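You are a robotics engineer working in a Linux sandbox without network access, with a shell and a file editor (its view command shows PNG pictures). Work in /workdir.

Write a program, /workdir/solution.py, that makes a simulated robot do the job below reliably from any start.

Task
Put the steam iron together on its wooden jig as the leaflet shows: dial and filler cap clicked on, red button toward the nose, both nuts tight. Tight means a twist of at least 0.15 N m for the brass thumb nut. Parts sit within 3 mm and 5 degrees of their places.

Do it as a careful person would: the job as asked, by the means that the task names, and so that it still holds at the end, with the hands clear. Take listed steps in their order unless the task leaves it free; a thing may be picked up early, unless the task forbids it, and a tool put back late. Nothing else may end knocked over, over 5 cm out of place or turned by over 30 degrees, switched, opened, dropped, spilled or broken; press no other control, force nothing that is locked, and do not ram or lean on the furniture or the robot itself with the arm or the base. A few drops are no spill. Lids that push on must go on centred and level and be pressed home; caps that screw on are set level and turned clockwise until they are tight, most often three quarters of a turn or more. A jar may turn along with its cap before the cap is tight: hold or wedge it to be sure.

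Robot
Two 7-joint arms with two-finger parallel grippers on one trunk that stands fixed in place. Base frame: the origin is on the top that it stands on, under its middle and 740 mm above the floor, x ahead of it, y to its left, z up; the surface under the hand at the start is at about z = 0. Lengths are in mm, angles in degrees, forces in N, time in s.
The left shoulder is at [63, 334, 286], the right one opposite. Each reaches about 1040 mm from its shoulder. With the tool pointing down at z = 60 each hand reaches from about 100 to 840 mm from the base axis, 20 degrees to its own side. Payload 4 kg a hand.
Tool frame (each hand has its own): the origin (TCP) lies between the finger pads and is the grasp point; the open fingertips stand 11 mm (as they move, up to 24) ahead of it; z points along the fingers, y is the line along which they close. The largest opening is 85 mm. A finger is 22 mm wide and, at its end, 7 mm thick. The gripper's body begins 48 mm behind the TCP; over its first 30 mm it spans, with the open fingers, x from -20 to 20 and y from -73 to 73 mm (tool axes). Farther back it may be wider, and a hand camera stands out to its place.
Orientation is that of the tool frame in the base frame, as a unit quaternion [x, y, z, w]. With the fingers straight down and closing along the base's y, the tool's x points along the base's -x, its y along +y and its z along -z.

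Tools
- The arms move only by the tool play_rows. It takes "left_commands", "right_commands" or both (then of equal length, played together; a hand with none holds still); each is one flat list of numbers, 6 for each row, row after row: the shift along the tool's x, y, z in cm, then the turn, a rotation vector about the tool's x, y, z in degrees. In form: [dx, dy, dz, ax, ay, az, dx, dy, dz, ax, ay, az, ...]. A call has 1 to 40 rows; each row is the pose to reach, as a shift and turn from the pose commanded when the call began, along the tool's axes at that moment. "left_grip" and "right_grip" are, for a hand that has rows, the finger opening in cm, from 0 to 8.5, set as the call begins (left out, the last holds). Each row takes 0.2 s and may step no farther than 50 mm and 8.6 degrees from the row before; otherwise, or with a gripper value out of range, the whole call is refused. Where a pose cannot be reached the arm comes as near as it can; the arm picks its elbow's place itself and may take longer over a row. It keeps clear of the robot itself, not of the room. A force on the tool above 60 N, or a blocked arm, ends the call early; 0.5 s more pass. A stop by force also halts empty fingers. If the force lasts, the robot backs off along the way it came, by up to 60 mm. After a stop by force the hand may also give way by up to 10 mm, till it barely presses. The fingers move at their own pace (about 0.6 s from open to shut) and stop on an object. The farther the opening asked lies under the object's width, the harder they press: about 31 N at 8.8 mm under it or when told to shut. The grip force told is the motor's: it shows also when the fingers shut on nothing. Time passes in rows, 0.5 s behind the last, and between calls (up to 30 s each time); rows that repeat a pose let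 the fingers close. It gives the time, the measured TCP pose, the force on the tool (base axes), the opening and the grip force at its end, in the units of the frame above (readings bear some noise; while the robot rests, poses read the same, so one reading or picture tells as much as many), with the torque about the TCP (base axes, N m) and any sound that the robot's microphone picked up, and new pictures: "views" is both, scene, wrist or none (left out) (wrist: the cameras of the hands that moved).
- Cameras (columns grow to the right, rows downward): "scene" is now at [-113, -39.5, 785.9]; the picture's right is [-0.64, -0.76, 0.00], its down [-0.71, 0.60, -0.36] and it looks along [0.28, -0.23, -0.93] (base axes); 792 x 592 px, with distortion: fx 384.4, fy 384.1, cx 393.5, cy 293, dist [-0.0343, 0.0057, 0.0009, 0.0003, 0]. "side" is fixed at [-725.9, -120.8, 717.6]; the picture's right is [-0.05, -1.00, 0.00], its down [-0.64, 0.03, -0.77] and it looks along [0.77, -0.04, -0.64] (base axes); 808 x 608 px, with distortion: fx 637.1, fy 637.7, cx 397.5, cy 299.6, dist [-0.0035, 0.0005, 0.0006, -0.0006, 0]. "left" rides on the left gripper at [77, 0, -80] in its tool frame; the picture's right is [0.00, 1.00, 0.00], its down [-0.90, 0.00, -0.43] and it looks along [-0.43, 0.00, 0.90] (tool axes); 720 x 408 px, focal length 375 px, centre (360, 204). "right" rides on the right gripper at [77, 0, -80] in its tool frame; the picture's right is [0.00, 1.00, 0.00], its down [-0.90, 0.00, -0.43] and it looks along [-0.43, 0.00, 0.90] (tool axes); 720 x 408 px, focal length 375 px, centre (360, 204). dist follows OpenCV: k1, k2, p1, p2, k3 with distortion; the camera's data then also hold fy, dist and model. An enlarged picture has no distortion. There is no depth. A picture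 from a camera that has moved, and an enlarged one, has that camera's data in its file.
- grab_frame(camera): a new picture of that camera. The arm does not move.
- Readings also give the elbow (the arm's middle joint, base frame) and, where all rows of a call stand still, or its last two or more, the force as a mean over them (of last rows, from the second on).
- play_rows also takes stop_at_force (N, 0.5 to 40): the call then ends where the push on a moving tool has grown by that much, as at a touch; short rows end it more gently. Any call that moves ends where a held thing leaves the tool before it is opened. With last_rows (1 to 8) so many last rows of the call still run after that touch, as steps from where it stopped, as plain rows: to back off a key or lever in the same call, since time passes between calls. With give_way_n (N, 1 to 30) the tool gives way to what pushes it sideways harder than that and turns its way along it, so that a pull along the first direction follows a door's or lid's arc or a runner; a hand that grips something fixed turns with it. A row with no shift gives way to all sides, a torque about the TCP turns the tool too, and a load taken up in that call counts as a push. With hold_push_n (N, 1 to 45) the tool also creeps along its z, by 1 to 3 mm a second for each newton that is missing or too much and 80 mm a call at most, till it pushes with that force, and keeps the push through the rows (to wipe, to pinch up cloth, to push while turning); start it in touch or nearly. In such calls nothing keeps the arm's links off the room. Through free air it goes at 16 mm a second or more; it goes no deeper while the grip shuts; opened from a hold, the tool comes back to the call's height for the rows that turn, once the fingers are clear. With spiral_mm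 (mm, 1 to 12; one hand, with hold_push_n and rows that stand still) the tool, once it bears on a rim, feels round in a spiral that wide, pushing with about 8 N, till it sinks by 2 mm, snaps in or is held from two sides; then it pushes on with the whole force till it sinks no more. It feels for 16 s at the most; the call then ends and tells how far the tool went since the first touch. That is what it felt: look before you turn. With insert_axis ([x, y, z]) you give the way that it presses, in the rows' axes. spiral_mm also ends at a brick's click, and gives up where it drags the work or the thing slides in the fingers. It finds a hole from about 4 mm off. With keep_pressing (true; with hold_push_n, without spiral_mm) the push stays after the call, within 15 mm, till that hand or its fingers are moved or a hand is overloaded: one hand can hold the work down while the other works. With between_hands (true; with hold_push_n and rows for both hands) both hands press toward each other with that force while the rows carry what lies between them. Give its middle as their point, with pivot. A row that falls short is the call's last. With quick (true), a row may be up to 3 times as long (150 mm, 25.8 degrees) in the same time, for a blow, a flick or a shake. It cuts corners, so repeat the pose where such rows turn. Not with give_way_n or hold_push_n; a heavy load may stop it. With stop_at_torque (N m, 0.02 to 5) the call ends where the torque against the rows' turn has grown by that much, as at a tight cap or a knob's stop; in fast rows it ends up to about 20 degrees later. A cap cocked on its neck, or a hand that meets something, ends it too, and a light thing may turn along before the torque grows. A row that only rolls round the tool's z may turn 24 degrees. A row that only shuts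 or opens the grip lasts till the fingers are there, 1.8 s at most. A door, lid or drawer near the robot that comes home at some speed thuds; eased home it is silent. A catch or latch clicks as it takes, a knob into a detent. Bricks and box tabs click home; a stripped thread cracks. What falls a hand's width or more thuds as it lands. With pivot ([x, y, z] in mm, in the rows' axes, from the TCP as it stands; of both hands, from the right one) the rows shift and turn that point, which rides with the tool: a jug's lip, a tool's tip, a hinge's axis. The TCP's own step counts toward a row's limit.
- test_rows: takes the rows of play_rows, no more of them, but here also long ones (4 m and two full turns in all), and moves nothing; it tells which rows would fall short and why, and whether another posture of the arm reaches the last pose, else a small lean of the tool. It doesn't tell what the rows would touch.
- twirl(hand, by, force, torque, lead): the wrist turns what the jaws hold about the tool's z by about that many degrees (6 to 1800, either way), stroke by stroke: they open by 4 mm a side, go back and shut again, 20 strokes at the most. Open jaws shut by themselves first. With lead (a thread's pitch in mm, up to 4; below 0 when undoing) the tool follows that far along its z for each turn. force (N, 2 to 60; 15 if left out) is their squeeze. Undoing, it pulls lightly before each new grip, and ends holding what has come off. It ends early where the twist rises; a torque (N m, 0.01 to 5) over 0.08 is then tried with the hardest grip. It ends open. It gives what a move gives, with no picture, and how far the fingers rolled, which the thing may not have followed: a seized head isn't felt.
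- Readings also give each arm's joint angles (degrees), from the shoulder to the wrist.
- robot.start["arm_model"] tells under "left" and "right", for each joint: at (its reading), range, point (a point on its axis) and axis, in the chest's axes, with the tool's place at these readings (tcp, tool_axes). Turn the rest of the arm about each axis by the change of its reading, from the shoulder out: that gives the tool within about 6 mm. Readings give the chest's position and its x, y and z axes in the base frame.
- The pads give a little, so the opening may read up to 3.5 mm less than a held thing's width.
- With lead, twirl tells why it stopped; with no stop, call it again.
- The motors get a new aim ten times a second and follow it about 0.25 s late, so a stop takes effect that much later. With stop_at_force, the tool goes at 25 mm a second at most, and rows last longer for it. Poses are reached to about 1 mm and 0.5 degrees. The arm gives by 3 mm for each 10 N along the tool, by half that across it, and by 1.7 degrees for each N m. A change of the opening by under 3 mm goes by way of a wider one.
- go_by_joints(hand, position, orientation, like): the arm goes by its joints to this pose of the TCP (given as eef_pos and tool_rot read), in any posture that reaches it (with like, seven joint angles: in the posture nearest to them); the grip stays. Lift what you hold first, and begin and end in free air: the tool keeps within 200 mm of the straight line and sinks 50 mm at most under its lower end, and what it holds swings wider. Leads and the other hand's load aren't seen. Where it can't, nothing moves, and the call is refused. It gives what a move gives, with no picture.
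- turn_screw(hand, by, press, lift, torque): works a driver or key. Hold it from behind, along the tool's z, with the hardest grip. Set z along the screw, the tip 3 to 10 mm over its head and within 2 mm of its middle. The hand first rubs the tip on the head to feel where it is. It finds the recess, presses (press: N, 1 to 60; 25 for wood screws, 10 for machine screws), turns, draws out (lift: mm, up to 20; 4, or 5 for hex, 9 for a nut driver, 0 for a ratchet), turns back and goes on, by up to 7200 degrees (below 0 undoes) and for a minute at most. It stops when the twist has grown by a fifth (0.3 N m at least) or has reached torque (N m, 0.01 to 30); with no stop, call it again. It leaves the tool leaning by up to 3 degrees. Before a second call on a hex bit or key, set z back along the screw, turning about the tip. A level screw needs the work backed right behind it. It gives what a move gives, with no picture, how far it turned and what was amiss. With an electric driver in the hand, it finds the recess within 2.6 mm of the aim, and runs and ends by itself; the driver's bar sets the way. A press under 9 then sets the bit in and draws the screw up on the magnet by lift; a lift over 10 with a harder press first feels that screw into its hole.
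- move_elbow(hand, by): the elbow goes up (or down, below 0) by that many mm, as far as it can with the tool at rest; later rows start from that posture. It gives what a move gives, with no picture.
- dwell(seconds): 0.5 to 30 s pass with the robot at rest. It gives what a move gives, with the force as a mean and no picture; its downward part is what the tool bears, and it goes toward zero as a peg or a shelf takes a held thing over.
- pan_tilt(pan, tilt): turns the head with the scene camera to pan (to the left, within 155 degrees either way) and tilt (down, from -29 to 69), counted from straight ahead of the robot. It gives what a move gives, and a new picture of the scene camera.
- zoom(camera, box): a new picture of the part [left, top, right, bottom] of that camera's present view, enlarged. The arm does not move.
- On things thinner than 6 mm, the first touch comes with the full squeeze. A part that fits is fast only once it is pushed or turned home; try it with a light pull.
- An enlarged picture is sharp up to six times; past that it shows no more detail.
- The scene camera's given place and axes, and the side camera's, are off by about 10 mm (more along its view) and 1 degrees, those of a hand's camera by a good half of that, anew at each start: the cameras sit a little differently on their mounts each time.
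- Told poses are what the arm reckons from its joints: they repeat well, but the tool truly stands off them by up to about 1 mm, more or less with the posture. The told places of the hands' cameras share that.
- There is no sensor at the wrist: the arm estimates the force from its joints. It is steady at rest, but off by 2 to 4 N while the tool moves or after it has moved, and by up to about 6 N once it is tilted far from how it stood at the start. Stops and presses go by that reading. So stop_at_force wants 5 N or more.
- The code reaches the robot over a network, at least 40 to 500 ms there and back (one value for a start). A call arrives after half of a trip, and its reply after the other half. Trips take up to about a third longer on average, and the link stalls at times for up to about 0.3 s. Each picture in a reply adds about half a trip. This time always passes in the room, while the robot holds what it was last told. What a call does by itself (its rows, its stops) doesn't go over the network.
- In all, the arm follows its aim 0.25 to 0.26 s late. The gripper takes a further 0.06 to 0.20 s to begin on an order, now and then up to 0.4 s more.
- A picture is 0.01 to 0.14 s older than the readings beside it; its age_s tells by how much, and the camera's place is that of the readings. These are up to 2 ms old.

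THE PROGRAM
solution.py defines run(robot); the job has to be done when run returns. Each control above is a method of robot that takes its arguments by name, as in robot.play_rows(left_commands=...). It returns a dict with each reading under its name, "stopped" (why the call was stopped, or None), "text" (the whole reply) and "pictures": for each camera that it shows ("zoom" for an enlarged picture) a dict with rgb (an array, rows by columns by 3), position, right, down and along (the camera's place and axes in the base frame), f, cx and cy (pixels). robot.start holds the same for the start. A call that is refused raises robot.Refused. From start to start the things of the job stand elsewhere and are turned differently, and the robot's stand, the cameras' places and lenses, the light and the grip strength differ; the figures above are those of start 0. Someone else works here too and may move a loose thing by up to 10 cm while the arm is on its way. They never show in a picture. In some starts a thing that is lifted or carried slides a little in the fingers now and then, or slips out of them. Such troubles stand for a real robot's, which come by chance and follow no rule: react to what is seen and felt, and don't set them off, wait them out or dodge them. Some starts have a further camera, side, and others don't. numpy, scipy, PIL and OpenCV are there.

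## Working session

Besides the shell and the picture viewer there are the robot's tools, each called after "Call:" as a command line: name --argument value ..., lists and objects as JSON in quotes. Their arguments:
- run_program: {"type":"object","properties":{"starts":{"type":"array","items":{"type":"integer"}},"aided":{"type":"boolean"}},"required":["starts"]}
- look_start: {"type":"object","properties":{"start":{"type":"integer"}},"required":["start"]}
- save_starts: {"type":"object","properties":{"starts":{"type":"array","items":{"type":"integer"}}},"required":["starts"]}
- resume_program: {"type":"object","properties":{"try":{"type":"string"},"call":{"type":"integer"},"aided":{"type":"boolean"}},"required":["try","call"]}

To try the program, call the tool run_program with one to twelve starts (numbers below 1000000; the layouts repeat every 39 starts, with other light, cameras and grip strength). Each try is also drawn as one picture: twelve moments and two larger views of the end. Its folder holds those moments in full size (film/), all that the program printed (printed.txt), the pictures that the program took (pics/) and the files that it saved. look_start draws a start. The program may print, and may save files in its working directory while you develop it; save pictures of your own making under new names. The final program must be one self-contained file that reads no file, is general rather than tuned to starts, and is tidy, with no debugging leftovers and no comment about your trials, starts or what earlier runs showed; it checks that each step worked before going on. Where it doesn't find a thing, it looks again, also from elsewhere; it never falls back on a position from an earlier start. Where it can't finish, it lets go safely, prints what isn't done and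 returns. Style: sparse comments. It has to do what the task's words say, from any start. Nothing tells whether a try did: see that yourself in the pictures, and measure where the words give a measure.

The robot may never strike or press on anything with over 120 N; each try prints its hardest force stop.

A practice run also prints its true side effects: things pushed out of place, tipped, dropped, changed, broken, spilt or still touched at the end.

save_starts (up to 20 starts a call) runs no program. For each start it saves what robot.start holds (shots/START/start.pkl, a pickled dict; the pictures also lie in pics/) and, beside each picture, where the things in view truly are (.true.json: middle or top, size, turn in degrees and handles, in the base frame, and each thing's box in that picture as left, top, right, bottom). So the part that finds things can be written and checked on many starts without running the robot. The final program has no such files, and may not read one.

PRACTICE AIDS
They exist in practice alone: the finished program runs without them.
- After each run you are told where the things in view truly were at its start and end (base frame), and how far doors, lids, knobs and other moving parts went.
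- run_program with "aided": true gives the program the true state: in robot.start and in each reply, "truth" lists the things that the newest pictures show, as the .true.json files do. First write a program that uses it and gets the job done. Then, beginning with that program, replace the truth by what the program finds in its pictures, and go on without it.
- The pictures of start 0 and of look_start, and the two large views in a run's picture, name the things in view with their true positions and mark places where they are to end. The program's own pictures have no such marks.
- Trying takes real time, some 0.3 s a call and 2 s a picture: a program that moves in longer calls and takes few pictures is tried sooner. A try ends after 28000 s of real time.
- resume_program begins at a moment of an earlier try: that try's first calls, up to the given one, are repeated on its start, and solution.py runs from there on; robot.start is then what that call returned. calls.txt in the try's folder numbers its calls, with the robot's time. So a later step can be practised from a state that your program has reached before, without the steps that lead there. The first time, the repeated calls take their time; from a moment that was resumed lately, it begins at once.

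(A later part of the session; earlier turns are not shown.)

```bash
cd /workdir && cat src/d_arm.py src/e_plan.py src/f_rig.py
```

```text
def spin(axis, angles):
    K = np.cross(np.eye(3), axis)
    s, c = np.sin(angles)[:, None, None], np.cos(angles)[:, None, None]
    return np.eye(3) + s * K + (1 - c) * (K @ K)


class Arm:
    """Kinematics of one arm, for many postures at once."""

    def __init__(self, model, chest):
        self.at, self.limits = np.array(model["at"]), np.array(model["range"])
        self.axes, self.points = unit(np.array(model["axis"])), np.array(model["point"]) + chest
        self.tool = pose(np.array(model["tcp"]) + chest)
        self.tool[:3, :3] = Rotation.from_matrix(np.array(model["tool_axes"]).T).as_matrix()
        (points,), (axes,), (self.upright,) = self.forward(np.zeros(7))
        self.signs = np.sign([axes[i, 1 if i % 2 else 2] for i in range(7)])
        self.shoulder = np.r_[points[0, :2], points[1, 2]]
        self.lengths = np.diff([*points[[1, 3, 5], 2], self.upright[2, 3]])
        foot = self.shoulder * [1, 1, 0]
        self.stand = np.r_[capsule(foot, self.shoulder, 48, 12), [(*self.shoulder, 62)],
                           capsule(foot + [-18, 0, 10], foot + [-18, 0, 70], 46, 3)]

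    def forward(self, Q):
        turned = np.radians(np.atleast_2d(Q) - self.at)
        T = np.tile(np.eye(4), (len(turned), 1, 1))
        points, axes = [], []
        for i in range(7):
            points.append(T[:, :3, :3] @ self.points[i] + T[:, :3, 3])
            axes.append(T[:, :3, :3] @ self.axes[i])
            T[:, :3, :3] = T[:, :3, :3] @ spin(self.axes[i], turned[:, i])
            T[:, :3, 3] = points[-1] - T[:, :3, :3] @ self.points[i]
        return np.stack(points, axis=1), np.stack(axes, axis=1), T @ self.tool

    def tool_at(self, q):
        return self.forward(q)[2][0]

    def links(self, Q):
        """Balls along the upper arm and the forearm, and the tool's poses."""
        points, _, tools = self.forward(Q)
        share = np.linspace(0, 1, 9)[1:, None]
        centres = np.concatenate([points[:, None, i] * (1 - share) + points[:, None, i + 2] * share for i in (1, 3)], 1)
        return np.concatenate([centres, np.full((*centres.shape[:2], 1), 52.0)], axis=2), tools

    def body(self, q, opening=85):
        links, tools = self.links(q)
        return np.r_[self.stand, links[0], placed(tools[0], hand_balls(opening))]

    def solve(self, tools, swivel):
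        """Joint angles for tool poses, the elbow swung by `swivel` from its highest place; and which ones hold."""
        a, b, c = self.lengths
        line = tools[:, :3, 3] - c * tools[:, :3, 2] - self.shoulder
        u, d = unit(line), np.clip(norm(line, axis=1), a - b + 20, a + b - 1)
        up = unit(EZ - u * u[:, 2:])
        swivel = np.radians(swivel)[:, None]
        out = up * np.cos(swivel) + np.cross(u, up) * np.sin(swivel)
        rise = np.arccos((a * a + d * d - b * b) / (2 * a * d))[:, None]
        z, y = u * np.cos(rise) + out * np.sin(rise), np.cross(out, u)
        upper = np.stack([np.cross(y, z), y, z], axis=2)
        bend = np.pi - np.arccos((a * a + b * b - d * d) / (2 * a * b))

        def zyz(M):
            return np.c_[np.arctan2(M[:, 1, 2], M[:, 0, 2]), np.arccos(np.clip(M[:, 2, 2], -1, 1)),
                         np.arctan2(M[:, 2, 1], -M[:, 2, 0])]

        first = zyz(upper)
        back = np.abs(first[:, 2]) > np.pi / 2
        first[back] = first[back] * [1, -1, 1] + [np.pi, 0, np.pi]
        last = zyz((upper @ spin(EY, bend)).transpose(0, 2, 1) @ tools[:, :3, :3] @ self.upright[:3, :3].T)
        return self.reach(wrap(np.degrees(np.c_[first, bend, last]) * self.signs), tools)

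    def reach(self, Q, tools, rounds=5):
        """From postures Q to the tool poses by least joint motion."""
        for k in range(rounds + 1):
            points, axes, now = self.forward(Q)
            turn = Rotation.from_matrix(tools[:, :3, :3] @ now[:, :3, :3].transpose(0, 2, 1)).as_rotvec()
            miss = np.c_[tools[:, :3, 3] - now[:, :3, 3], 300 * turn]
            if k < rounds:
                J = np.concatenate([np.cross(axes, now[:, None, :3, 3] - points), 300 * axes], axis=2)
                step = J @ np.linalg.solve(J.transpose(0, 2, 1) @ J + 100 * np.eye(6), miss[:, :, None])
                Q = Q + np.degrees(step[:, :, 0]).clip(-15, 15)
        return Q, (norm(miss, axis=1) < 1) & (self.slack(Q) > 0)

    def slack(self, Q):
        """Degrees to the nearest joint limit, less what is kept in reserve."""
        reserve = np.array([[4, 3, 4, 12, 4, 3, 5], [4, 3, 4, 2.5, 4, 3, 5]])
        return np.minimum(Q - self.limits[:, 0] - reserve[0], self.limits[:, 1] - reserve[1] - Q).min(axis=-1)



class Space:
    """What one arm must keep clear of: things as (kind, pose), walls as (normal, offset), and the rest of the robot."""

    def __init__(self, arm, things, walls, others, floor=0.0, doubt=0.0):
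        self.arm, self.balls, self.floor = arm, np.r_[MAST, others], floor
        solids = [(normal[None], np.array([offset])) for normal, offset in [(EZ, 0.0)] + walls]
        for kind, T in things:
            for normals, offsets in HULLS[kind].planes:
                normals = normals @ T[:3, :3].T
                solids.append((normals, offsets + normals @ T[:3, 3] + (doubt if kind == "leaflet" else 0)))
        self.normals, self.offsets = (np.concatenate(column) for column in zip(*solids))
        self.firsts = np.cumsum([0] + [len(offsets) for _, offsets in solids[:-1]])

    def from_solids(self, balls, table=True):
        heights = np.maximum.reduceat(balls[..., :3] @ self.normals.T - self.offsets, self.firsts, axis=-1)
        return (heights[..., 0 if table else 1:].min(axis=-1) - balls[..., 3]).min(axis=-1)

    @staticmethod
    def from_balls(balls, others):
        gaps = cdist(balls[..., :3].reshape(-1, 3), others[:, :3]) - others[:, 3]
        return (gaps.min(axis=1).reshape(balls.shape[:-1]) - balls[..., 3]).min(axis=-1)

    def hand_room(self, tools, opening, load=None):
        """The gaps of the hand to the things, and to the robot less a reserve; a load counts toward the second."""
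        balls = placed(tools, hand_balls(opening))
        gap = np.minimum(self.from_solids(balls), (balls[..., 2] - balls[..., 3]).min(axis=1) - self.floor)
        if load is not None:
            balls = np.concatenate([balls, placed(tools, load)], axis=1)
        return np.minimum(gap, self.from_balls(balls, np.r_[self.balls, self.arm.stand]) - 8)

    def room(self, Q, opening, load=None, carried=False):
        """For each posture the smallest gap. A load that is not yet carried may touch things."""
        links, tools = self.arm.links(Q)
        gap = np.minimum(self.from_solids(links), self.from_balls(links, self.balls)) - 8
        gap = np.minimum(gap, self.hand_room(tools, opening, load))
        tips = placed(tools, hand_balls(opening)[::3] if load is None else np.r_[hand_balls(opening)[::3], load[::3]])
        upper = norm(tips[:, :, None, :3] - links[:, None, :6, :3], axis=3) - tips[..., 3:] - 60
        gap = np.minimum(gap, upper.min(axis=(1, 2)))
        return np.minimum(gap, self.from_solids(placed(tools, load))) if carried and load is not None else gap

    def postures(self, tools, shifts, opening, load=None):
        """For each tool pose the best posture that also allows a straight shift: costs, postures before and after."""
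        cost, before, after = np.full(len(tools), np.inf), np.zeros((len(tools), 7)), np.zeros((len(tools), 7))
        shifts = np.broadcast_to(shifts, (len(tools), 3))
        wrists = norm(tools[:, :3, 3] - self.arm.lengths[2] * tools[:, :3, 2] - self.arm.shoulder, axis=1)
        open_ones = np.flatnonzero((wrists > 230) & (wrists < self.arm.lengths[:2].sum()))
        if len(open_ones):
            open_ones = open_ones[self.hand_room(tools[open_ones], opening, load) > 0.3]
        for swivels in ([0], [15, -15, 30, -30], [45, -45, 60, -60]):
            if not len(open_ones):
                break
            i, swivel = np.repeat(open_ones, len(swivels)), np.tile(swivels, len(open_ones)).astype(float)
            Q, ok = self.arm.solve(tools[i], swivel)
            first, slack, gap = Q, np.full(len(i), np.inf), np.zeros(len(i))
            for share in np.linspace(0, 1, 7 if shifts.any() else 1):
                i, swivel, first, Q, slack, gap = (column[ok] for column in (i, swivel, first, Q, slack, gap))
                if not len(i):
                    ok = ok[:0]
                    break
                Q, ok = self.arm.reach(Q, shifted(tools[i], share * shifts[i]), 3)
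                last = share == 1 or not shifts.any()
                gap = self.room(Q, opening, load, carried=last)
                ok, slack = ok & (gap > (8 if last else 0)), np.minimum(slack, self.arm.slack(Q))
            for k in np.flatnonzero(ok):
                price = abs(swivel[k]) / 15 + 2 * np.exp(-slack[k] / 5) + 2 * np.exp(-gap[k] / 20)
                if price < cost[i[k]]:
                    cost[i[k]], before[i[k]], after[i[k]] = price, first[k], Q[k]
            open_ones = open_ones[cost[open_ones] > 1 + max(swivels) / 15]
        return cost, before, after

    def route(self, start, goal, opening, load=None):
        """Postures to pass through, joined by straight moves of the joints, or None."""
        random = np.random.default_rng(0)
        for count, wanted in ((0, 25), (40, 25), (120, 12)):
            nodes = np.array([start, goal])
            if count:
                share = np.r_[[0, 1] * 5, random.random(count)][:, None]
                Q = start + share * (goal - start)
                Q[10:, :3] += random.normal(0, [20, 5, 20], (count, 3))
                tools = self.arm.forward(Q)[2]
                outward = unit((tools[:, :3, 3] - self.arm.shoulder) * [1, 1, 0])
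                tools[:, :3, 3] += random.uniform(0, 300, (len(Q), 1)) * EZ
                tools[4:, :3, 3] += random.uniform(-250, 100, (len(Q) - 4, 1)) * outward[4:]
                Q, _ = self.arm.reach(Q, tools)
                nodes = np.r_[nodes, Q[(self.arm.slack(Q) > 0) & (self.room(Q, opening, load, True) > wanted)]]
            needed = np.minimum(self.room(nodes, opening, load, True) - 3, wanted)
            lengths = norm((nodes[:, None] - nodes) * [2, 2, 1, 1.5, 0.7, 1, 0.3], axis=2) + 25
            checked = np.zeros(lengths.shape, bool)
            for _ in range(400):
                total, before = dijkstra(lengths, indices=0, return_predecessors=True)
                if np.isinf(total[1]):
                    break
                path = [1]
                while path[0]:
                    path.insert(0, before[path[0]])
                for a, b in zip(path, path[1:]):
                    if not checked[a, b]:
                        steps = np.linspace(nodes[a], nodes[b], int(lengths[a, b] / 3))
                        floor = np.linspace(needed[a], needed[b], len(steps))
                        checked[a, b] = (self.room(steps, opening, load, True) > floor).all()
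                    if not checked[a, b]:
                        lengths[a, b] = lengths[b, a] = 0
                        break
                else:
                    return nodes[path[1:]]
        return None


# ---------------------------------------------------------------- grips

# The width held, the opening to come with, and how far to draw back from the table and to rise over the seat.
Grip = namedtuple("Grip", "width opening retreat rise")
GRIPS = {"plate": Grip(40, 66, 165, 150), "shield": Grip(34.5, 54, 130, 160), "tank": Grip(58.5, 80, 130, 150),
         "handle": Grip(30, 56, 130, 125), "dial": Grip(39, 60, 130, 115), "cap": Grip(24, 46, 130, 115),
         "nut": Grip(23.5, 46, 130, 70)}
# Where the fingertips go in a part's frame: x, y, z, yaw, and what that costs.
SPOTS = {"plate": [(-12, 0, 9, 0, 0), (-43, 0, 9, 180, 0.3)],
         "shield": [(-25, y, 8, yaw, 0) for y in (37.7, -37.7) for yaw in (0, 180)],
         "tank": [(-35, 0, 8, 180, 0), (-20, 0, 8, 0, 0.5)],
         "handle": [(-8, 0, 44, 0, 0), (-3, 0, 44, 180, 0)],
         **{kind: [(0, 0, 3.5, yaw, 0) for yaw in range(-180, 180, 20)] for kind in ROUND}}
PITCHES = (0, 6, -6, 12, -12, 24, -24, 36, 48)
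# How far a rough hold may differ from those: along the part, in yaw, and in roll.
ROUGH = {"plate": ((0,), (0, -25, 25), (0, -10, 10)), "shield": ((0, -45, 45), (0, -25, 25), (0, -10, 10)),
         "tank": ((0, -40, 40), (0, -20, 20), (0, -10, 10)), "handle": ((0, -15), (0, -25, 25), (0, -22, 22, -42, 42)),
         **{kind: ((0,), (0, 10), (0, -6, 6, -12, 12)) for kind in ROUND}}
HEEL = [(-115.3, y, 8, yaw, 1) for y in (-5, 5) for yaw in (90, -90)]


def load_balls(kind, T):
    return np.c_[apply(T, HULLS[kind].points[::2]), np.zeros(len(HULLS[kind].points[::2]))]


def grips(kind, spots, alongs=(0,), skews=(0,), rolls=(0,)):
    """Tool poses in the part's frame, with what each costs."""
    width, found = GRIPS[kind].width, []
    for (x, y, z, yaw, cost), along, skew, roll, pitch in product(spots, alongs, skews, rolls, PITCHES):
        z = max(z, (9 if kind == "plate" else 3) + (width / 2 + 8) * np.sin(np.radians(abs(roll))))
        T = downward((x + along, y, z + 8 * np.sin(np.radians(abs(pitch)))), yaw + skew, pitch, roll)
        found.append((cost + abs(pitch) / 8 + abs(along) / 30 + abs(skew) / 12 + abs(roll) / 5, T))
    return np.array([cost for cost, _ in found]), np.array([T for _, T in found]) @ pose((0, 0, -fingertip(width)))


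def way_out(tools):
    """The direction in which a hand leaves the table: between straight up and back along its fingers."""
    return unit(EZ - tools[..., :3, 2])


# ---------------------------------------------------------------- moving and looking

class Rig:
    """The robot's controls and latest readings. `lens` corrects a camera's mount, `frame` an arm's reckoning."""

    def __init__(self, robot):
        self.robot, self.state = robot, dict(robot.start)
        chest = np.array(self.state["chest position"])
        self.arms = {hand: Arm(self.state["arm_model"][hand], chest) for hand in HANDS}
        self.lens = {camera: np.eye(4) for camera in (*HANDS, "scene")}
        self.frame = {camera: np.eye(4) for camera in self.lens}
        self.eye, self.blue, self.calibrated, self.sounds = {}, {}, set(), []

    def call(self, name, **arguments):
        try:
            reply = getattr(self.robot, name)(**arguments)
        except self.robot.Refused as refusal:
            raise Trouble(f"{name} was refused: {refusal}") from None
        self.state.update(reply)
        self.sounds += re.findall(r"[a-z]+", " ".join(re.findall(r"^heard:(.*)", reply["text"], re.MULTILINE)))
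        trace(self, name, arguments, reply)  #dbg
        return reply

    def read(self, hand, name):
        return np.array(self.state[f"{hand}_{name}"], float)

    def tool(self, hand):
        T = pose(self.read(hand, "eef_pos"))
        T[:3, :3] = Rotation.from_quat(self.read(hand, "tool_rot")).as_matrix()
        return self.frame[hand] @ T

    def joints(self, hand):
        return self.read(hand, "joint angles")

    def opening(self, hand):
        return float(self.read(hand, "gripper_width"))

    def body(self, hand):
        return self.arms[hand].body(self.joints(hand), self.opening(hand))

    def rows(self, hand, rows, grip=None, **options):
        options[hand + "_commands"] = np.ravel(rows).astype(float).tolist()
        if grip is not None:
            options[hand + "_grip"] = float(np.clip(grip, 0, 85)) / 10
        return self.call("play_rows", **options)

    def grip(self, hand, opening):
        self.rows(hand, np.zeros((3, 6)), opening)

    def rest(self):
        self.call("dwell", seconds=0.5)

    def move(self, hand, goal, pace=25.0, **options):
        """Goes straight to a pose by `pace` mm a row. Returns why it stopped short, if it did."""
        while True:
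            step = inv(self.tool(hand)) @ goal
            whole = np.r_[step[:3, 3] / 10, turn_of(step)]
            count = int(max(10 * norm(whole[:3]) / pace, norm(whole[3:]) / 5)) + 1
            shares = np.arange(1, count + 1)[:38] / count
            stopped = self.rows(hand, np.r_[shares, shares[-1]][:, None] * whole, **options)["stopped"]
            if stopped or count <= 38:
                return stopped
            if norm((inv(self.tool(hand)) @ goal)[:3, 3]) > norm(step[:3, 3]) - 10 * pace:
                return "the arm falls short"

    def wriggle(self, hand, goal, radius):
        """Creeps to a pose in level circles that swell and fade, so that a hole finds its stud."""
        tool, shares = self.tool(hand), np.linspace(0, 1, 39)[1:, None]
        step, phase = inv(tool) @ goal, np.radians(57) * np.arange(38)[:, None]
        swell = radius * np.minimum(4 * shares, 1) * np.minimum(5 - 5 * shares, 1) * (0.85 + 0.15 * np.cos(phase * 0.4))
        circling = swell * (np.cos(phase) * tool[0, :3] + np.sin(phase) * tool[1, :3])
        rows = np.c_[(shares * step[:3, 3] + circling) / 10, shares * turn_of(step)]
        return self.rows(hand, np.r_[rows, rows[-1:]])["stopped"]

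    def go(self, hand, goal, within=3.0, **options):
        """Moves through free air and corrects what the joints' friction leaves over."""
        for _ in range(4):
            stopped = self.move(hand, goal, **options)
            if stopped:
                raise Trouble(f"the {hand} arm was stopped: {stopped}")
            miss = inv(self.tool(hand)) @ goal
            if norm(miss[:3, 3]) + 0.5 * norm(turn_of(miss)) < within:
                return
        if norm(miss[:3, 3]) > 4:
            raise Trouble(f"the {hand} arm falls short")

    def advance(self, hand, goal, pace, force=7):
        """Feels its way toward a pose for as long as it gets on. Returns how far off it ends."""
        left = apart(self.tool(hand), goal)[0]
        while True:
            stopped = self.move(hand, goal, pace, stop_at_force=force)
            before, left = left, apart(self.tool(hand), goal)[0]
            if not stopped or left < 4.5 or before - left < 2:
                return left

    def follow(self, hand, postures):
        """Goes by the joints, in hops so short that the robot has no choice of way."""
        arm = self.arms[hand]
        for goal in postures:
            start = self.joints(hand)
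            for hops in range(int(np.abs(goal - start)[:6].max() / 50) + 1, 9):
                Q = np.linspace(start, goal, 2 * hops + 1)
                tools = arm.forward(Q)[2]
                bulge = tools[1::2, :3, 3] - (tools[:-1:2, :3, 3] + tools[2::2, :3, 3]) / 2
                if norm(bulge, axis=1).max() < 70 and bulge[:, 2].min() > -25:
                    break
            for q, T in zip(Q[2::2], tools[2::2]):
                turn = Rotation.from_matrix(T[:3, :3]).as_quat()
                stopped = self.call("go_by_joints", hand=hand, position=T[:3, 3].tolist(), orientation=turn.tolist(),
                                    like=q.tolist())["stopped"]
                if stopped:
                    raise Trouble(f"the {hand} arm was stopped: {stopped}")

    def sight(self, camera, picture, whole=True):
        sight = Sight(picture, None if whole and camera == "scene" else self.blue.get(camera))
        sight.camera, sight.told = camera, self.frame[camera] @ sight.T
        sight.T = sight.told @ self.lens[camera]
        balls = np.concatenate([MAST[:-6]] + [self.arms[h].stand if h == camera else self.body(h) for h in HANDS])
        sight.mask_balls(balls + [0, 0, 0, 6 if camera == "scene" else 0])
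        if camera != "scene":
            sight.mask_shape(fingers(self.opening(camera)), inv(MOUNT @ self.lens[camera]))
            self.eye[camera] = inv(self.tool(camera)) @ sight.T
        if whole:
            self.blue[camera] = sight.balance()
        return sight

    def look(self, camera):
        return self.sight(camera, self.call("grab_frame", camera=camera)["pictures"][camera])

    def magnify(self, sight, points):
        """An enlarged picture of the part of a fresh sight that holds the points."""
        uv = sight.project(points).clip(0, sight.size)
        half = sight.size * np.clip(((np.ptp(uv, axis=0) + 16) / sight.size).max(), 1 / 6, 1) / 2
        middle = np.clip((uv.min(axis=0) + uv.max(axis=0)) / 2, half, sight.size - half)
        box = np.r_[middle - half, middle + half].astype(int).tolist()
        return self.sight(sight.camera, self.call("zoom", camera=sight.camera, box=box)["pictures"]["zoom"], False)
```

```bash
cd /workdir && cat src/g_bench.py src/h_choose.py
```

```text
# ---------------------------------------------------------------- what stands where

@dataclass(eq=False)
class Thing:
    kind: str
    T: np.ndarray
    trust: float = 1.0

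    def covers(self, other):
        outer = cv2.convexHull(apply(self.T, HULLS[self.kind].points)[:, :2].astype(np.float32))
        inner = apply(other.T, HULLS[other.kind].points[::3] * [0.6, 0.6, 1])[:, :2]
        return any(cv2.pointPolygonTest(outer, point.tolist(), False) > 0 for point in inner)


class Bench:
    """The table, the things on it, and the ways between them."""

    def __init__(self, rig):
        self.rig = rig
        self.loose, self.jig, self.mounted = [], None, {}
        self.table, self.area, self.walls = np.zeros((0, 2)), None, []
        self.first_bodies = np.concatenate([MAST] + [rig.body(hand) for hand in HANDS])
        self.floor, self.doubt = 280.0, 60.0

    def measure_table(self, sight):
        """Any edge of the table may have a wall behind it, unless the robot already stood out over it."""
        self.table = np.r_[self.table, sight.table_points()]
        if len(self.table) < 500:
            raise Trouble("the table is not in view")
        self.area = cv2.boxPoints(cv2.minAreaRect(self.table.astype(np.float32))).astype(float)
        self.walls = []
        for corner, inward in zip(self.area, unit(np.roll(self.area, -1, axis=0) - self.area)):
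            normal, edge = np.r_[inward, 0], inward @ corner
            reached = (self.first_bodies[:, :3] @ normal - self.first_bodies[:, 3]).min()
            if reached > edge - 50:
                self.walls.append((normal, min(edge + self.doubt / 2 + 10, reached - 22)))

    def inside(self, points):
        """How far points lie within the table's edges."""
        inward = unit(np.roll(self.area, -1, axis=0) - self.area)
        return (points @ inward.T - (inward * self.area).sum(axis=1)).min(axis=-1)

    def hands(self):
        return [hand for hand in HANDS if hand in self.rig.calibrated]

    def stack(self):
        on_jig = [Thing(kind_of(name), self.jig @ T) for name, T in self.mounted.items()]
        return ([] if self.jig is None else [Thing("jig", self.jig)]) + on_jig

    def missing(self):
        """How many of each kind should lie about but are not known of."""
        kinds = ["leaflet"] + ["jig"] * (self.jig is None) + [kind_of(n) for n in SEATS if n not in self.mounted]
        return Counter(kinds) - Counter(thing.kind for thing in self.loose)

    def note(self, sight, kinds=None):
        """Takes over what a sight shows of the loose things."""
        for thing in self.stack()[1:]:
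            sight.mask_shape(HULLS[thing.kind], inv(sight.T) @ thing.T)
        wanted = self.missing() + Counter(thing.kind for thing in self.loose)
        near, hits = sight.camera != "scene", []
        for kind in {"cap" if kind == "nut" else kind for kind in kinds or wanted}:
            for score, T in sight.find(kind, self.area):
                T, share = sight.settle(kind, T, (8, 5, 3, 2) if near else (12, 8, 6))
                hits.append(Thing(kind, T, score * (0.5 + 0.5 * share) * (1 if near else 0.8)))
        kept = [Thing(old.kind, old.T, min(old.trust, 0.9 * old.trust + 0.05)) for old in self.loose
                if not sight.belies(old.kind, old.T)]
        self.loose = []
        for thing in sorted(hits + kept, key=lambda thing: -thing.trust - (thing.kind == "shield") * 0.15):
            if any(thing.covers(other) or other.covers(thing) for other in self.loose + self.stack()[:1]):
                continue
            if thing.kind == "cap" and thing in hits and not ("cap" in wanted and self.is_cap(sight, thing)):
                thing.kind = "nut"
            if wanted[thing.kind] > 0:
                wanted[thing.kind] -= 1
                self.loose.append(thing)
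        report(self, sight)  #dbg

    def is_cap(self, sight, thing):
        if sight.f / norm(thing.T[:3, 3] - sight.T[:3, 3]) < 0.8:
            sight = self.rig.magnify(sight, apply(thing.T, HULLS["cap"].points))
        T, _ = sight.settle("cap", thing.T, (5, 3, 2))
        log("   hole", round(sight.has_hole(T), 2), T[:2, 3])  #dbg
        return sight.has_hole(T) > 0.85

    def space(self, hand, without=None, now=False, extra=()):
        """The other arm counts as it stands now, or else as folded out of the way."""
        other = self.rig.arms[other_than(hand)]
        column = np.r_[other.stand, capsule(other.shoulder, other.shoulder + 350 * EZ, 50, 8)]
        things = [(t.kind, t.T) for t in self.loose + self.stack() if t is not without] + list(extra)
        return Space(self.rig.arms[hand], things, self.walls, self.rig.body(other_than(hand)) if now else column,
                     self.floor, self.doubt)

    def park(self, hand, avoid=None):
        """Folds an arm high over its own stand, turned away from the balls to avoid."""
        q, space = self.rig.joints(hand), self.space(hand, now=True)
        Q = np.array([q] + [(turn, lean, 0, 80 - lean, 0, 100, q[6])
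                            for turn in range(-165, 166, 15) for lean in (-25, -10, 10)])
        links, tools = space.arm.links(Q)
        bodies = np.concatenate([links, placed(tools, hand_balls(85))], axis=1)
        gap = np.zeros(len(Q)) if avoid is None else np.minimum(space.from_balls(bodies[:, 4:], avoid), 110)
        cost = np.abs(Q - q)[:, :6].max(axis=1) / 4 + np.abs(Q[:, 1] + 10) / 2 - gap
        cost[1:] += np.where(space.room(Q[1:], 85) > 10, 5, np.inf)
        cost[0] += 0 if tools[0, 2, 3] > 410 and q[1] < 16 else 1000
        for k in np.argsort(cost)[:8]:
            way = space.route(q, Q[k], self.rig.opening(hand)) if k else []
            if way is not None:
                return self.rig.follow(hand, way)

    def travel(self, hand, posture, load=None):
        arm, start, opening = self.rig.arms[hand], self.rig.joints(hand), self.rig.opening(hand)
        way = self.space(hand).route(start, posture, opening, load)
        if way is not None:
            passed = np.concatenate([np.linspace(a, b, 6) for a, b in zip([start, *way], way)])
            self.park(other_than(hand), np.concatenate([arm.body(q) for q in passed]))
            way = self.space(hand, now=True).route(start, posture, opening, load)
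        if way is None:
            raise Trouble(f"there is no way for the {hand} arm")
        self.rig.follow(hand, way)

    def viewpoints(self, hand, target, distances, pitches=(0, 25, 45), aside=(0,)):
        """Postures from which a hand's camera has a free view of a point: costs, postures, the cameras' poses."""
        tools = []
        for yaw, pitch, distance, side in product(range(-180, 180, 30), pitches, distances, aside):
            T = downward((0, 0, 0), yaw, pitch)
            tools.append(flat(*target - apply(T @ MOUNT, (side, 0, distance))) @ T)
        tools, space = np.array(tools), self.space(hand)
        cost, Q, _ = space.postures(tools, np.zeros(3), self.rig.opening(hand))
        sightlines = np.linspace(target + 10 * EZ, (tools @ MOUNT)[:, :3, 3], 12, axis=1)
        free = space.from_balls(np.dstack([sightlines, np.zeros((len(tools), 12))]), np.r_[space.balls, space.arm.stand])
        ok = np.isfinite(cost) & (free > 0)
        return cost[ok] + np.abs(Q[ok] - self.rig.joints(hand)).max(axis=1) / 60, Q[ok], tools[ok] @ MOUNT

    def look_from(self, hand, posture):
        self.travel(hand, posture)
        self.rig.rest()
        return self.rig.look(hand)

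    def glance(self, x, y):
        pan, tilt = np.degrees([np.arctan2(y, x + 100), np.arctan2(790, np.hypot(x + 100, y))])
        reply = self.rig.call("pan_tilt", pan=float(np.clip(pan, -150, 150)), tilt=float(min(tilt + 5, 68)))
        return self.rig.sight("scene", reply["pictures"]["scene"])

    def scan(self):
        """Looks the table over with the head, one half after the other."""
        sides = np.diff(self.area[:3], axis=0)
        for share in (-0.22, 0.22):
            yield self.glance(*self.area.mean(axis=0) + share * max(sides, key=norm))

    def survey(self):
        """Parks the arms, sets the cameras right by the jig, and finds the things."""
        rig = self.rig
        self.measure_table(rig.sight("scene", rig.state["pictures"]["scene"]))
        for sight in self.scan():
            self.measure_table(sight)
        for hand, arm in rig.arms.items():
            tool = arm.forward(rig.joints(hand))[2]
            rig.follow(hand, arm.reach(rig.joints(hand)[None], raised(tool, max(360 - tool[0, 2, 3], 10)))[0])
        for hand in HANDS:
            self.park(hand, capsule((0, 0, 600), (*self.area.mean(axis=0), 0), 150, 8))
        for sight in chain(self.scan(), (self.glance(x, y) for x, y in product((500, 0), (0, 500, -500)))):
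            self.measure_table(sight)
            self.note(sight, ("jig", "leaflet"))
            if len(self.loose) == 2:
                break
        else:
            raise Trouble("the jig or the leaflet was not found")
        self.floor = 150.0
        if not [hand for hand in HANDS if self.calibrate_hand(hand)]:
            raise Trouble("no hand's camera got a good view of the jig")
        for hand in HANDS:
            self.park(hand, capsule((0, 0, 600), self.jig[:3, 3], 150, 8))
        if self.calibrate_head():
            self.table, self.doubt = np.zeros((0, 2)), 10.0
            self.loose = [Thing(thing.kind, thing.T, 0.1) for thing in self.loose]
        for sight in self.scan():
            self.table = np.r_[self.table, sight.table_points()]
            self.note(sight)
        self.measure_table(self.glance(*self.area.mean(axis=0)))
        self.peer(list(self.missing()), 4)
        self.floor = 0.0

    def search(self, kind):
        """If no thing of the kind is known of, looks for one: with the head, then with the hands."""
        if any(thing.kind == kind for thing in self.loose):
            return
        self.floor, self.table = 150.0, np.zeros((0, 2))
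        try:
            for hand in HANDS:
                self.park(hand, capsule((0, 0, 600), self.jig[:3, 3], 150, 8))
            for sight in self.scan():
                self.table = np.r_[self.table, sight.table_points()]
                self.note(sight)
            if not any(thing.kind == kind for thing in self.loose):
                self.peer([kind], 10)
        finally:
            self.floor = 0.0
        if not any(thing.kind == kind for thing in self.loose):
            raise Trouble(f"no {kind} was found")

    def peer(self, kinds, looks):
        """Looks with the hands' cameras for missing things, first where the head saw no bare table."""
        low, high = self.area.min(axis=0), self.area.max(axis=0)
        cells = np.mgrid[low[0]:high[0]:25, low[1]:high[1]:25, 8:9].reshape(3, -1).T
        cells = cells[self.inside(cells[:, :2]) > 20]
        space, spots = self.space(HANDS[0]), np.c_[cells, np.zeros(len(cells))][:, None]
        vacant = (space.from_solids(spots, False) > 12) & (space.from_balls(spots, np.r_[space.balls, space.arm.stand]) > 0)
        for leaflet in (thing for thing in self.loose if thing.kind == "leaflet"):
            vacant &= apply(inv(leaflet.T), cells)[:, 1] < -40
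        hidden = KDTree(self.table).query(cells[:, :2])[0] > 12
        chance = np.where(vacant & hidden, 1, 0.02) * np.exp(-(norm(cells - self.jig[:3, 3], axis=1) / 600) ** 2)
        near, wanted = cdist(cells, cells) < 110, self.missing()
        for _ in range(looks):
            if all(self.missing()[kind] < min(wanted[kind], 2) for kind in kinds):
                return
            k = (near @ chance * (chance > chance.max() / 5)).argmax()
            views = [(*view, hand) for hand in self.hands() for view in zip(*self.viewpoints(hand, cells[k], (330, 420)))]
            chance[near[k]] *= 0.3
            log("peer", cells[k], len(views))  #dbg
            with suppress(Trouble):
                for _, posture, _, hand in sorted(views, key=lambda view: view[0])[:1]:
                    sight = self.look_from(hand, posture)
                    self.note(sight)
                    chance[sight.in_sight(apply(inv(sight.T), cells))] *= 0.1

    def spot_jig(self, sight):
        hits = [(score, *sight.settle("jig", T, (10, 6, 4, 3))) for score, T in sight.find("jig", self.area)]
        return max(hits, key=lambda hit: hit[0] * hit[2])[1] if hits else None

    def calibrate_hand(self, hand):
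        """Finds how a hand's camera truly sits, and the jig's place, from several views of the empty jig."""
        jig = next(thing.T for thing in self.stack() + self.loose if thing.kind == "jig")
        cost, Q, cameras = self.viewpoints(hand, apply(jig, (-10, 0, JIG_TOP)), (280, 350), (0, 25), (-80, 80))
        sights, places, novelty = [], [], np.full(len(cost), 1.6)
        aims = (inv(cameras) @ jig)[:, 0, 3]
        for attempt in range(min(8, len(cost))):
            k = (cost / 8 + np.abs(Q - self.rig.joints(hand)).max(axis=1) / 200 - novelty
                 + (aims * (-1) ** attempt > 0)).argmin()
            novelty = np.minimum(novelty, norm(cameras[:, :3, :3] - cameras[k, :3, :3], axis=(1, 2)))
            cost[k] = np.inf
            with suppress(Trouble):
                sight = self.look_from(hand, Q[k])
                place = self.spot_jig(sight)
                if place is not None:
                    sights.append(sight)
                    places.append(place)
            if len(sights) == 5:
                break
        if len(sights) < 3:
            return False
        jig = min(places, key=lambda T: sum(norm(T - other) + 100 * norm((T - other)[:3, :3]) for other in places))
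        x, share, _, error = fit(
            [(s, SHAPES["jig"], lambda x, s=s: inv(s.told @ nudge(x)) @ jig @ flat(x[6], x[7], 0, x[8])) for s in sights],
            np.zeros(9), [8, 8, 8, 1.5, 1.5, 1.5, 30, 30, 5], (25, 18, 12, 8, 5, 3, 2, 1.5))
        log("calibrated", hand, len(sights), x[:6], (jig @ flat(x[6], x[7], 0, x[8]))[:2, 3], round(yaw_of(jig) + x[8], 2), round(share, 2), error)  #dbg
        if share < 0.7:
            return False
        self.rig.lens[hand] = nudge(x)
        self.agree(hand, jig @ flat(x[6], x[7], 0, x[8]))
        self.rig.calibrated.add(hand)
        self.loose = [thing for thing in self.loose if thing.kind != "jig"]
        return True

    def agree(self, hand, jig):
        """The jig keeps the place where it was first measured; a hand that sees it elsewhere is set right."""
        self.jig = jig if self.jig is None else self.jig
        self.rig.frame[hand] = self.jig @ inv(jig) @ self.rig.frame[hand]

    def calibrate_head(self):
        sight = self.rig.magnify(self.glance(*self.jig[:2, 3]), apply(self.jig, rect(-240, 220, 150, 0)))
        place = self.spot_jig(sight)
        if place is None:
            return False
        first = inv(sight.T) @ self.jig @ inv(place) @ sight.T
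        x, share, _, _ = fit([(sight, SHAPES["jig"], lambda x: inv(sight.T @ first @ nudge(x)) @ self.jig)],
                             np.zeros(6), [20, 20, 20, 1, 1, 1], (10, 7, 5, 3, 2, 2))
        log("head", (first @ nudge(x))[:3, 3], turn_of(first @ nudge(x)), round(share, 2))  #dbg
        if share > 0.7:
            self.rig.lens["scene"] = first @ nudge(x)
        return share > 0.7

    def seat(self, name):
        """Where a part belongs, going by the part that it sits on."""
        under = {"plate": None, "dial": "tank", "cap": "tank"}.get(name, "plate")
        return self.jig @ (flat(0, 0, JIG_TOP) if under is None else self.mounted[under] @ inv(SEATS[under])) @ SEATS[name]

    def inspect(self, sights, newest=None):
        """Fits the jig and all that is on it to sights. Returns the share of the newest part's edges that were met."""
        names, jig, poses = list(self.mounted), self.jig, dict(self.mounted)
        spread = [2, 2, 1, 0.12, 0.12, 0.5]
        for name in names:
            spread += [2, 2, 3, 2, 2, 2] if name == newest else [0.3, 0.3, 0.1, 0.02, 0.02, 0.2]
        terms = []
        for sight in sights:
            back = inv(sight.T) @ jig
            sight.covers = [(SHAPES[kind_of(name)], back @ poses[name]) for name in names]
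            terms.append((sight, SHAPES["jig"], lambda x, back=back: back @ nudge(x)))
            terms += [(sight, SHAPES[kind_of(name)],
                       lambda x, back=back, k=k: back @ nudge(x) @ poses[names[k]] @ nudge(x[6 * k + 6:]))
                      for k, name in enumerate(names)]
        tries = []
        for dx, dy in ((0, 0), (3, 0), (-3, 0), (0, 3), (0, -3)):
            tries.append(fit(terms, np.r_[dx, dy, np.zeros(len(spread) - 2)], spread, (4, 2.5, 1.5, 1, 0.8)))
            if tries[-1][1] > 0.8:
                break
        x, share, count, _ = max(tries, key=lambda result: result[1])
        log("  inspect", round(share, 2), count, x[:6], *[f"{n[:2]}{x[6 * k + 6:6 * k + 12][[0, 1, 2, 3, 4, 5] if n == newest else [0, 1, 5]]}" for k, n in enumerate(names)])  #dbg
        [snap(f"insp{j}", s, [(sh, f(x)) for ss, sh, f in terms if ss is s], 2) for j, s in enumerate(sights)]  #dbg
        if share > 0.5 and count > 120:
            self.agree(sights[0].camera, flat(*(jig @ nudge(x))[:3, 3], yaw_of(jig) + x[5]))
            self.mounted = {name: poses[name] @ nudge(x[6 * k + 6:]) for k, name in enumerate(names)}
        if newest:
            sight, shape, place = terms[1 + names.index(newest)]
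            return fit([(sight, shape, lambda _: place(x))], [0], [1], [1])[1]


# ---------------------------------------------------------------- choosing how to take a part

Plan = namedtuple("Plan", "cost purpose hand thing grip posture opening shift", defaults=[None])


class Planner:
    """A part goes straight to its seat if it can; else it is laid down elsewhere first, or towed out of a corner."""

    def __init__(self, bench, name):
        self.bench, self.name, self.kind = bench, name, kind_of(name)
        self.sizes = GRIPS[self.kind]
        self.costs, self.grips = grips(self.kind, SPOTS[self.kind])
        self.at_seat = {}
        for hand in bench.hands():
            cost = self.over_seat(hand, self.grips)[0]
            if self.kind in ROUND:
                cost = np.tile(cost.reshape(-1, len(PITCHES)).min(axis=0), len(SPOTS[self.kind]))
            self.at_seat[hand] = cost

    def over_seat(self, hand, grips):
        clear = 10 if self.kind == "shield" else 0
        tools = raised(self.bench.seat(self.name) @ grips, clear)
        return self.bench.space(hand).postures(tools, (self.sizes.rise - clear) * EZ, self.sizes.width + 14)

    def on_table(self, hand, thing, tools, opening=None):
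        shifts = self.sizes.retreat * way_out(tools)
        space = self.bench.space(hand, thing, extra=[(thing.kind, thing.T)])
        cost, _, Q = space.postures(tools, shifts, opening or self.sizes.opening)
        return cost + np.abs(Q - self.bench.rig.joints(hand)).max(axis=1) / 100, Q

    def plans(self, thing):
        for hand, at_seat in self.at_seat.items():
            cost, Q = self.on_table(hand, thing, thing.T @ self.grips)
            for purpose, total in (("seat", cost + self.costs + at_seat), ("lay", cost + self.costs + 12)):
                k = total.argmin()
                if np.isfinite(total[k]):
                    yield Plan(total[k], purpose, hand, thing, self.grips[k], Q[k], self.sizes.opening)

    def best(self):
        things = [thing for thing in self.bench.loose if thing.kind == self.kind]
        plans = [plan for thing in things for plan in self.plans(thing)]
        plans = plans or [plan for thing in things for plan in self.tows(thing)]
        if not plans:
            raise Trouble(f"the {self.kind} is out of reach")
        return min(plans, key=lambda plan: plan.cost)

    def lying(self, hand, places, without=None):
        """The gap between the part, lying at each of the places, and everything else."""
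        space = self.bench.space(hand, without)
        balls = placed(places, load_balls(self.kind, np.eye(4)))
        gap = np.minimum(space.from_solids(balls, table=False), space.from_balls(balls, np.r_[space.balls, space.arm.stand]))
        return np.minimum(gap, self.bench.inside(balls[..., :2]).min(axis=1))

    def tows(self, thing):
        """A rough hold is enough to slide a part over the table to where a good one fits."""
        costs, rough = grips(self.kind, SPOTS[self.kind], *ROUGH[self.kind])
        if self.kind == "shield":
            costs, rough = map(np.concatenate, zip((costs, rough), grips("shield", HEEL)))
        opening = min(self.sizes.opening + (-6 if self.kind in ROUND else 8), 85)
        shifts = np.array([d * flat(0, 0, 0, a)[:3, 0] for d in (60, 110, 170, 230) for a in range(0, 360, 30)])
        passed = np.array([shifted(thing.T, share * shift) for shift in shifts for share in (0.2, 0.4, 0.6, 0.8, 1)])
        gaps = self.lying(HANDS[0], passed, thing).reshape(-1, 5).min(axis=1)
        shifts, gaps = shifts[gaps > -3], gaps[gaps > -3]
        gains = np.array([self.cost_at(thing, shifted(thing.T, shift)) for shift in shifts])
        gains = gains / 3 - np.minimum(gaps, 30) / 10 + norm(shifts, axis=1) / 100
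        for hand in self.at_seat if len(shifts) else ():
            cost, Q = self.on_table(hand, thing, thing.T @ rough, opening)
            for k in np.argsort(cost + costs)[:6]:
                tools = np.tile(raised(thing.T @ rough[k], 9), (len(shifts), 1, 1))
                total = cost[k] + costs[k] + gains + self.bench.space(hand, thing).postures(tools, shifts, opening)[0]
                if np.isfinite(total.min()):
                    yield Plan(total.min(), "tow", hand, thing, rough[k], Q[k], opening, shifts[total.argmin()])

    def strain(self, hand, xy):
        return ((norm(xy - self.bench.rig.arms[hand].shoulder[:2], axis=-1) - 480) / 220) ** 4

    def cost_at(self, thing, T):
        """What it would cost to take the thing from another place."""
        lay, thing.T = thing.T, T
        costs = [plan.cost for plan in self.plans(thing)]
        thing.T = lay
        return min(costs, default=50 + min(self.strain(hand, T[:2, 3]) for hand in self.at_seat))

    def resting_place(self, hand, held):
        """A free place to lay the part down, from which it can go straight to its seat. `held` is its pose in the tool."""
        low, high = self.bench.area.min(axis=0), self.bench.area.max(axis=0)
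        grid = np.mgrid[low[0]:high[0]:45, low[1]:high[1]:45].reshape(2, -1).T
        placer = min(self.at_seat, key=lambda h: (self.at_seat[h] + self.costs).min())
        strain = self.strain(hand, grid) + self.strain(placer, grid)
        order = np.argsort(strain)[:150]
        places = np.array([flat(x, y, 0, yaw) for x, y in grid[order] for yaw in range(0, 360, 30)])
        gaps = self.lying(hand, places)
        cost = np.repeat(strain[order], 12) - np.minimum(gaps, 70) / 15 + np.where(gaps > 20, 0, np.inf)
        order = np.argsort(cost)[:200]
        tools = places[order] @ inv(held)
        laying, _, Q = self.bench.space(hand).postures(tools, self.sizes.retreat * way_out(tools), self.sizes.opening)
        cost = cost[order] + laying + np.abs(Q - self.bench.rig.joints(hand)).max(axis=1) / 100
        best = (np.inf, None, None)
        for k in np.argsort(cost)[:min(25, np.isfinite(cost).sum())]:
            onward = self.cost_at(Thing(self.kind, None), places[order[k]])
            best = min(best, (cost[k] + onward, places[order[k]], Q[k]), key=lambda option: option[0])
            if onward < (self.at_seat[placer] + self.costs).min() + 3:
                break
        if best[1] is None:
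            raise Trouble(f"there is no room to lay the {self.kind} down")
        return best[1:]
```

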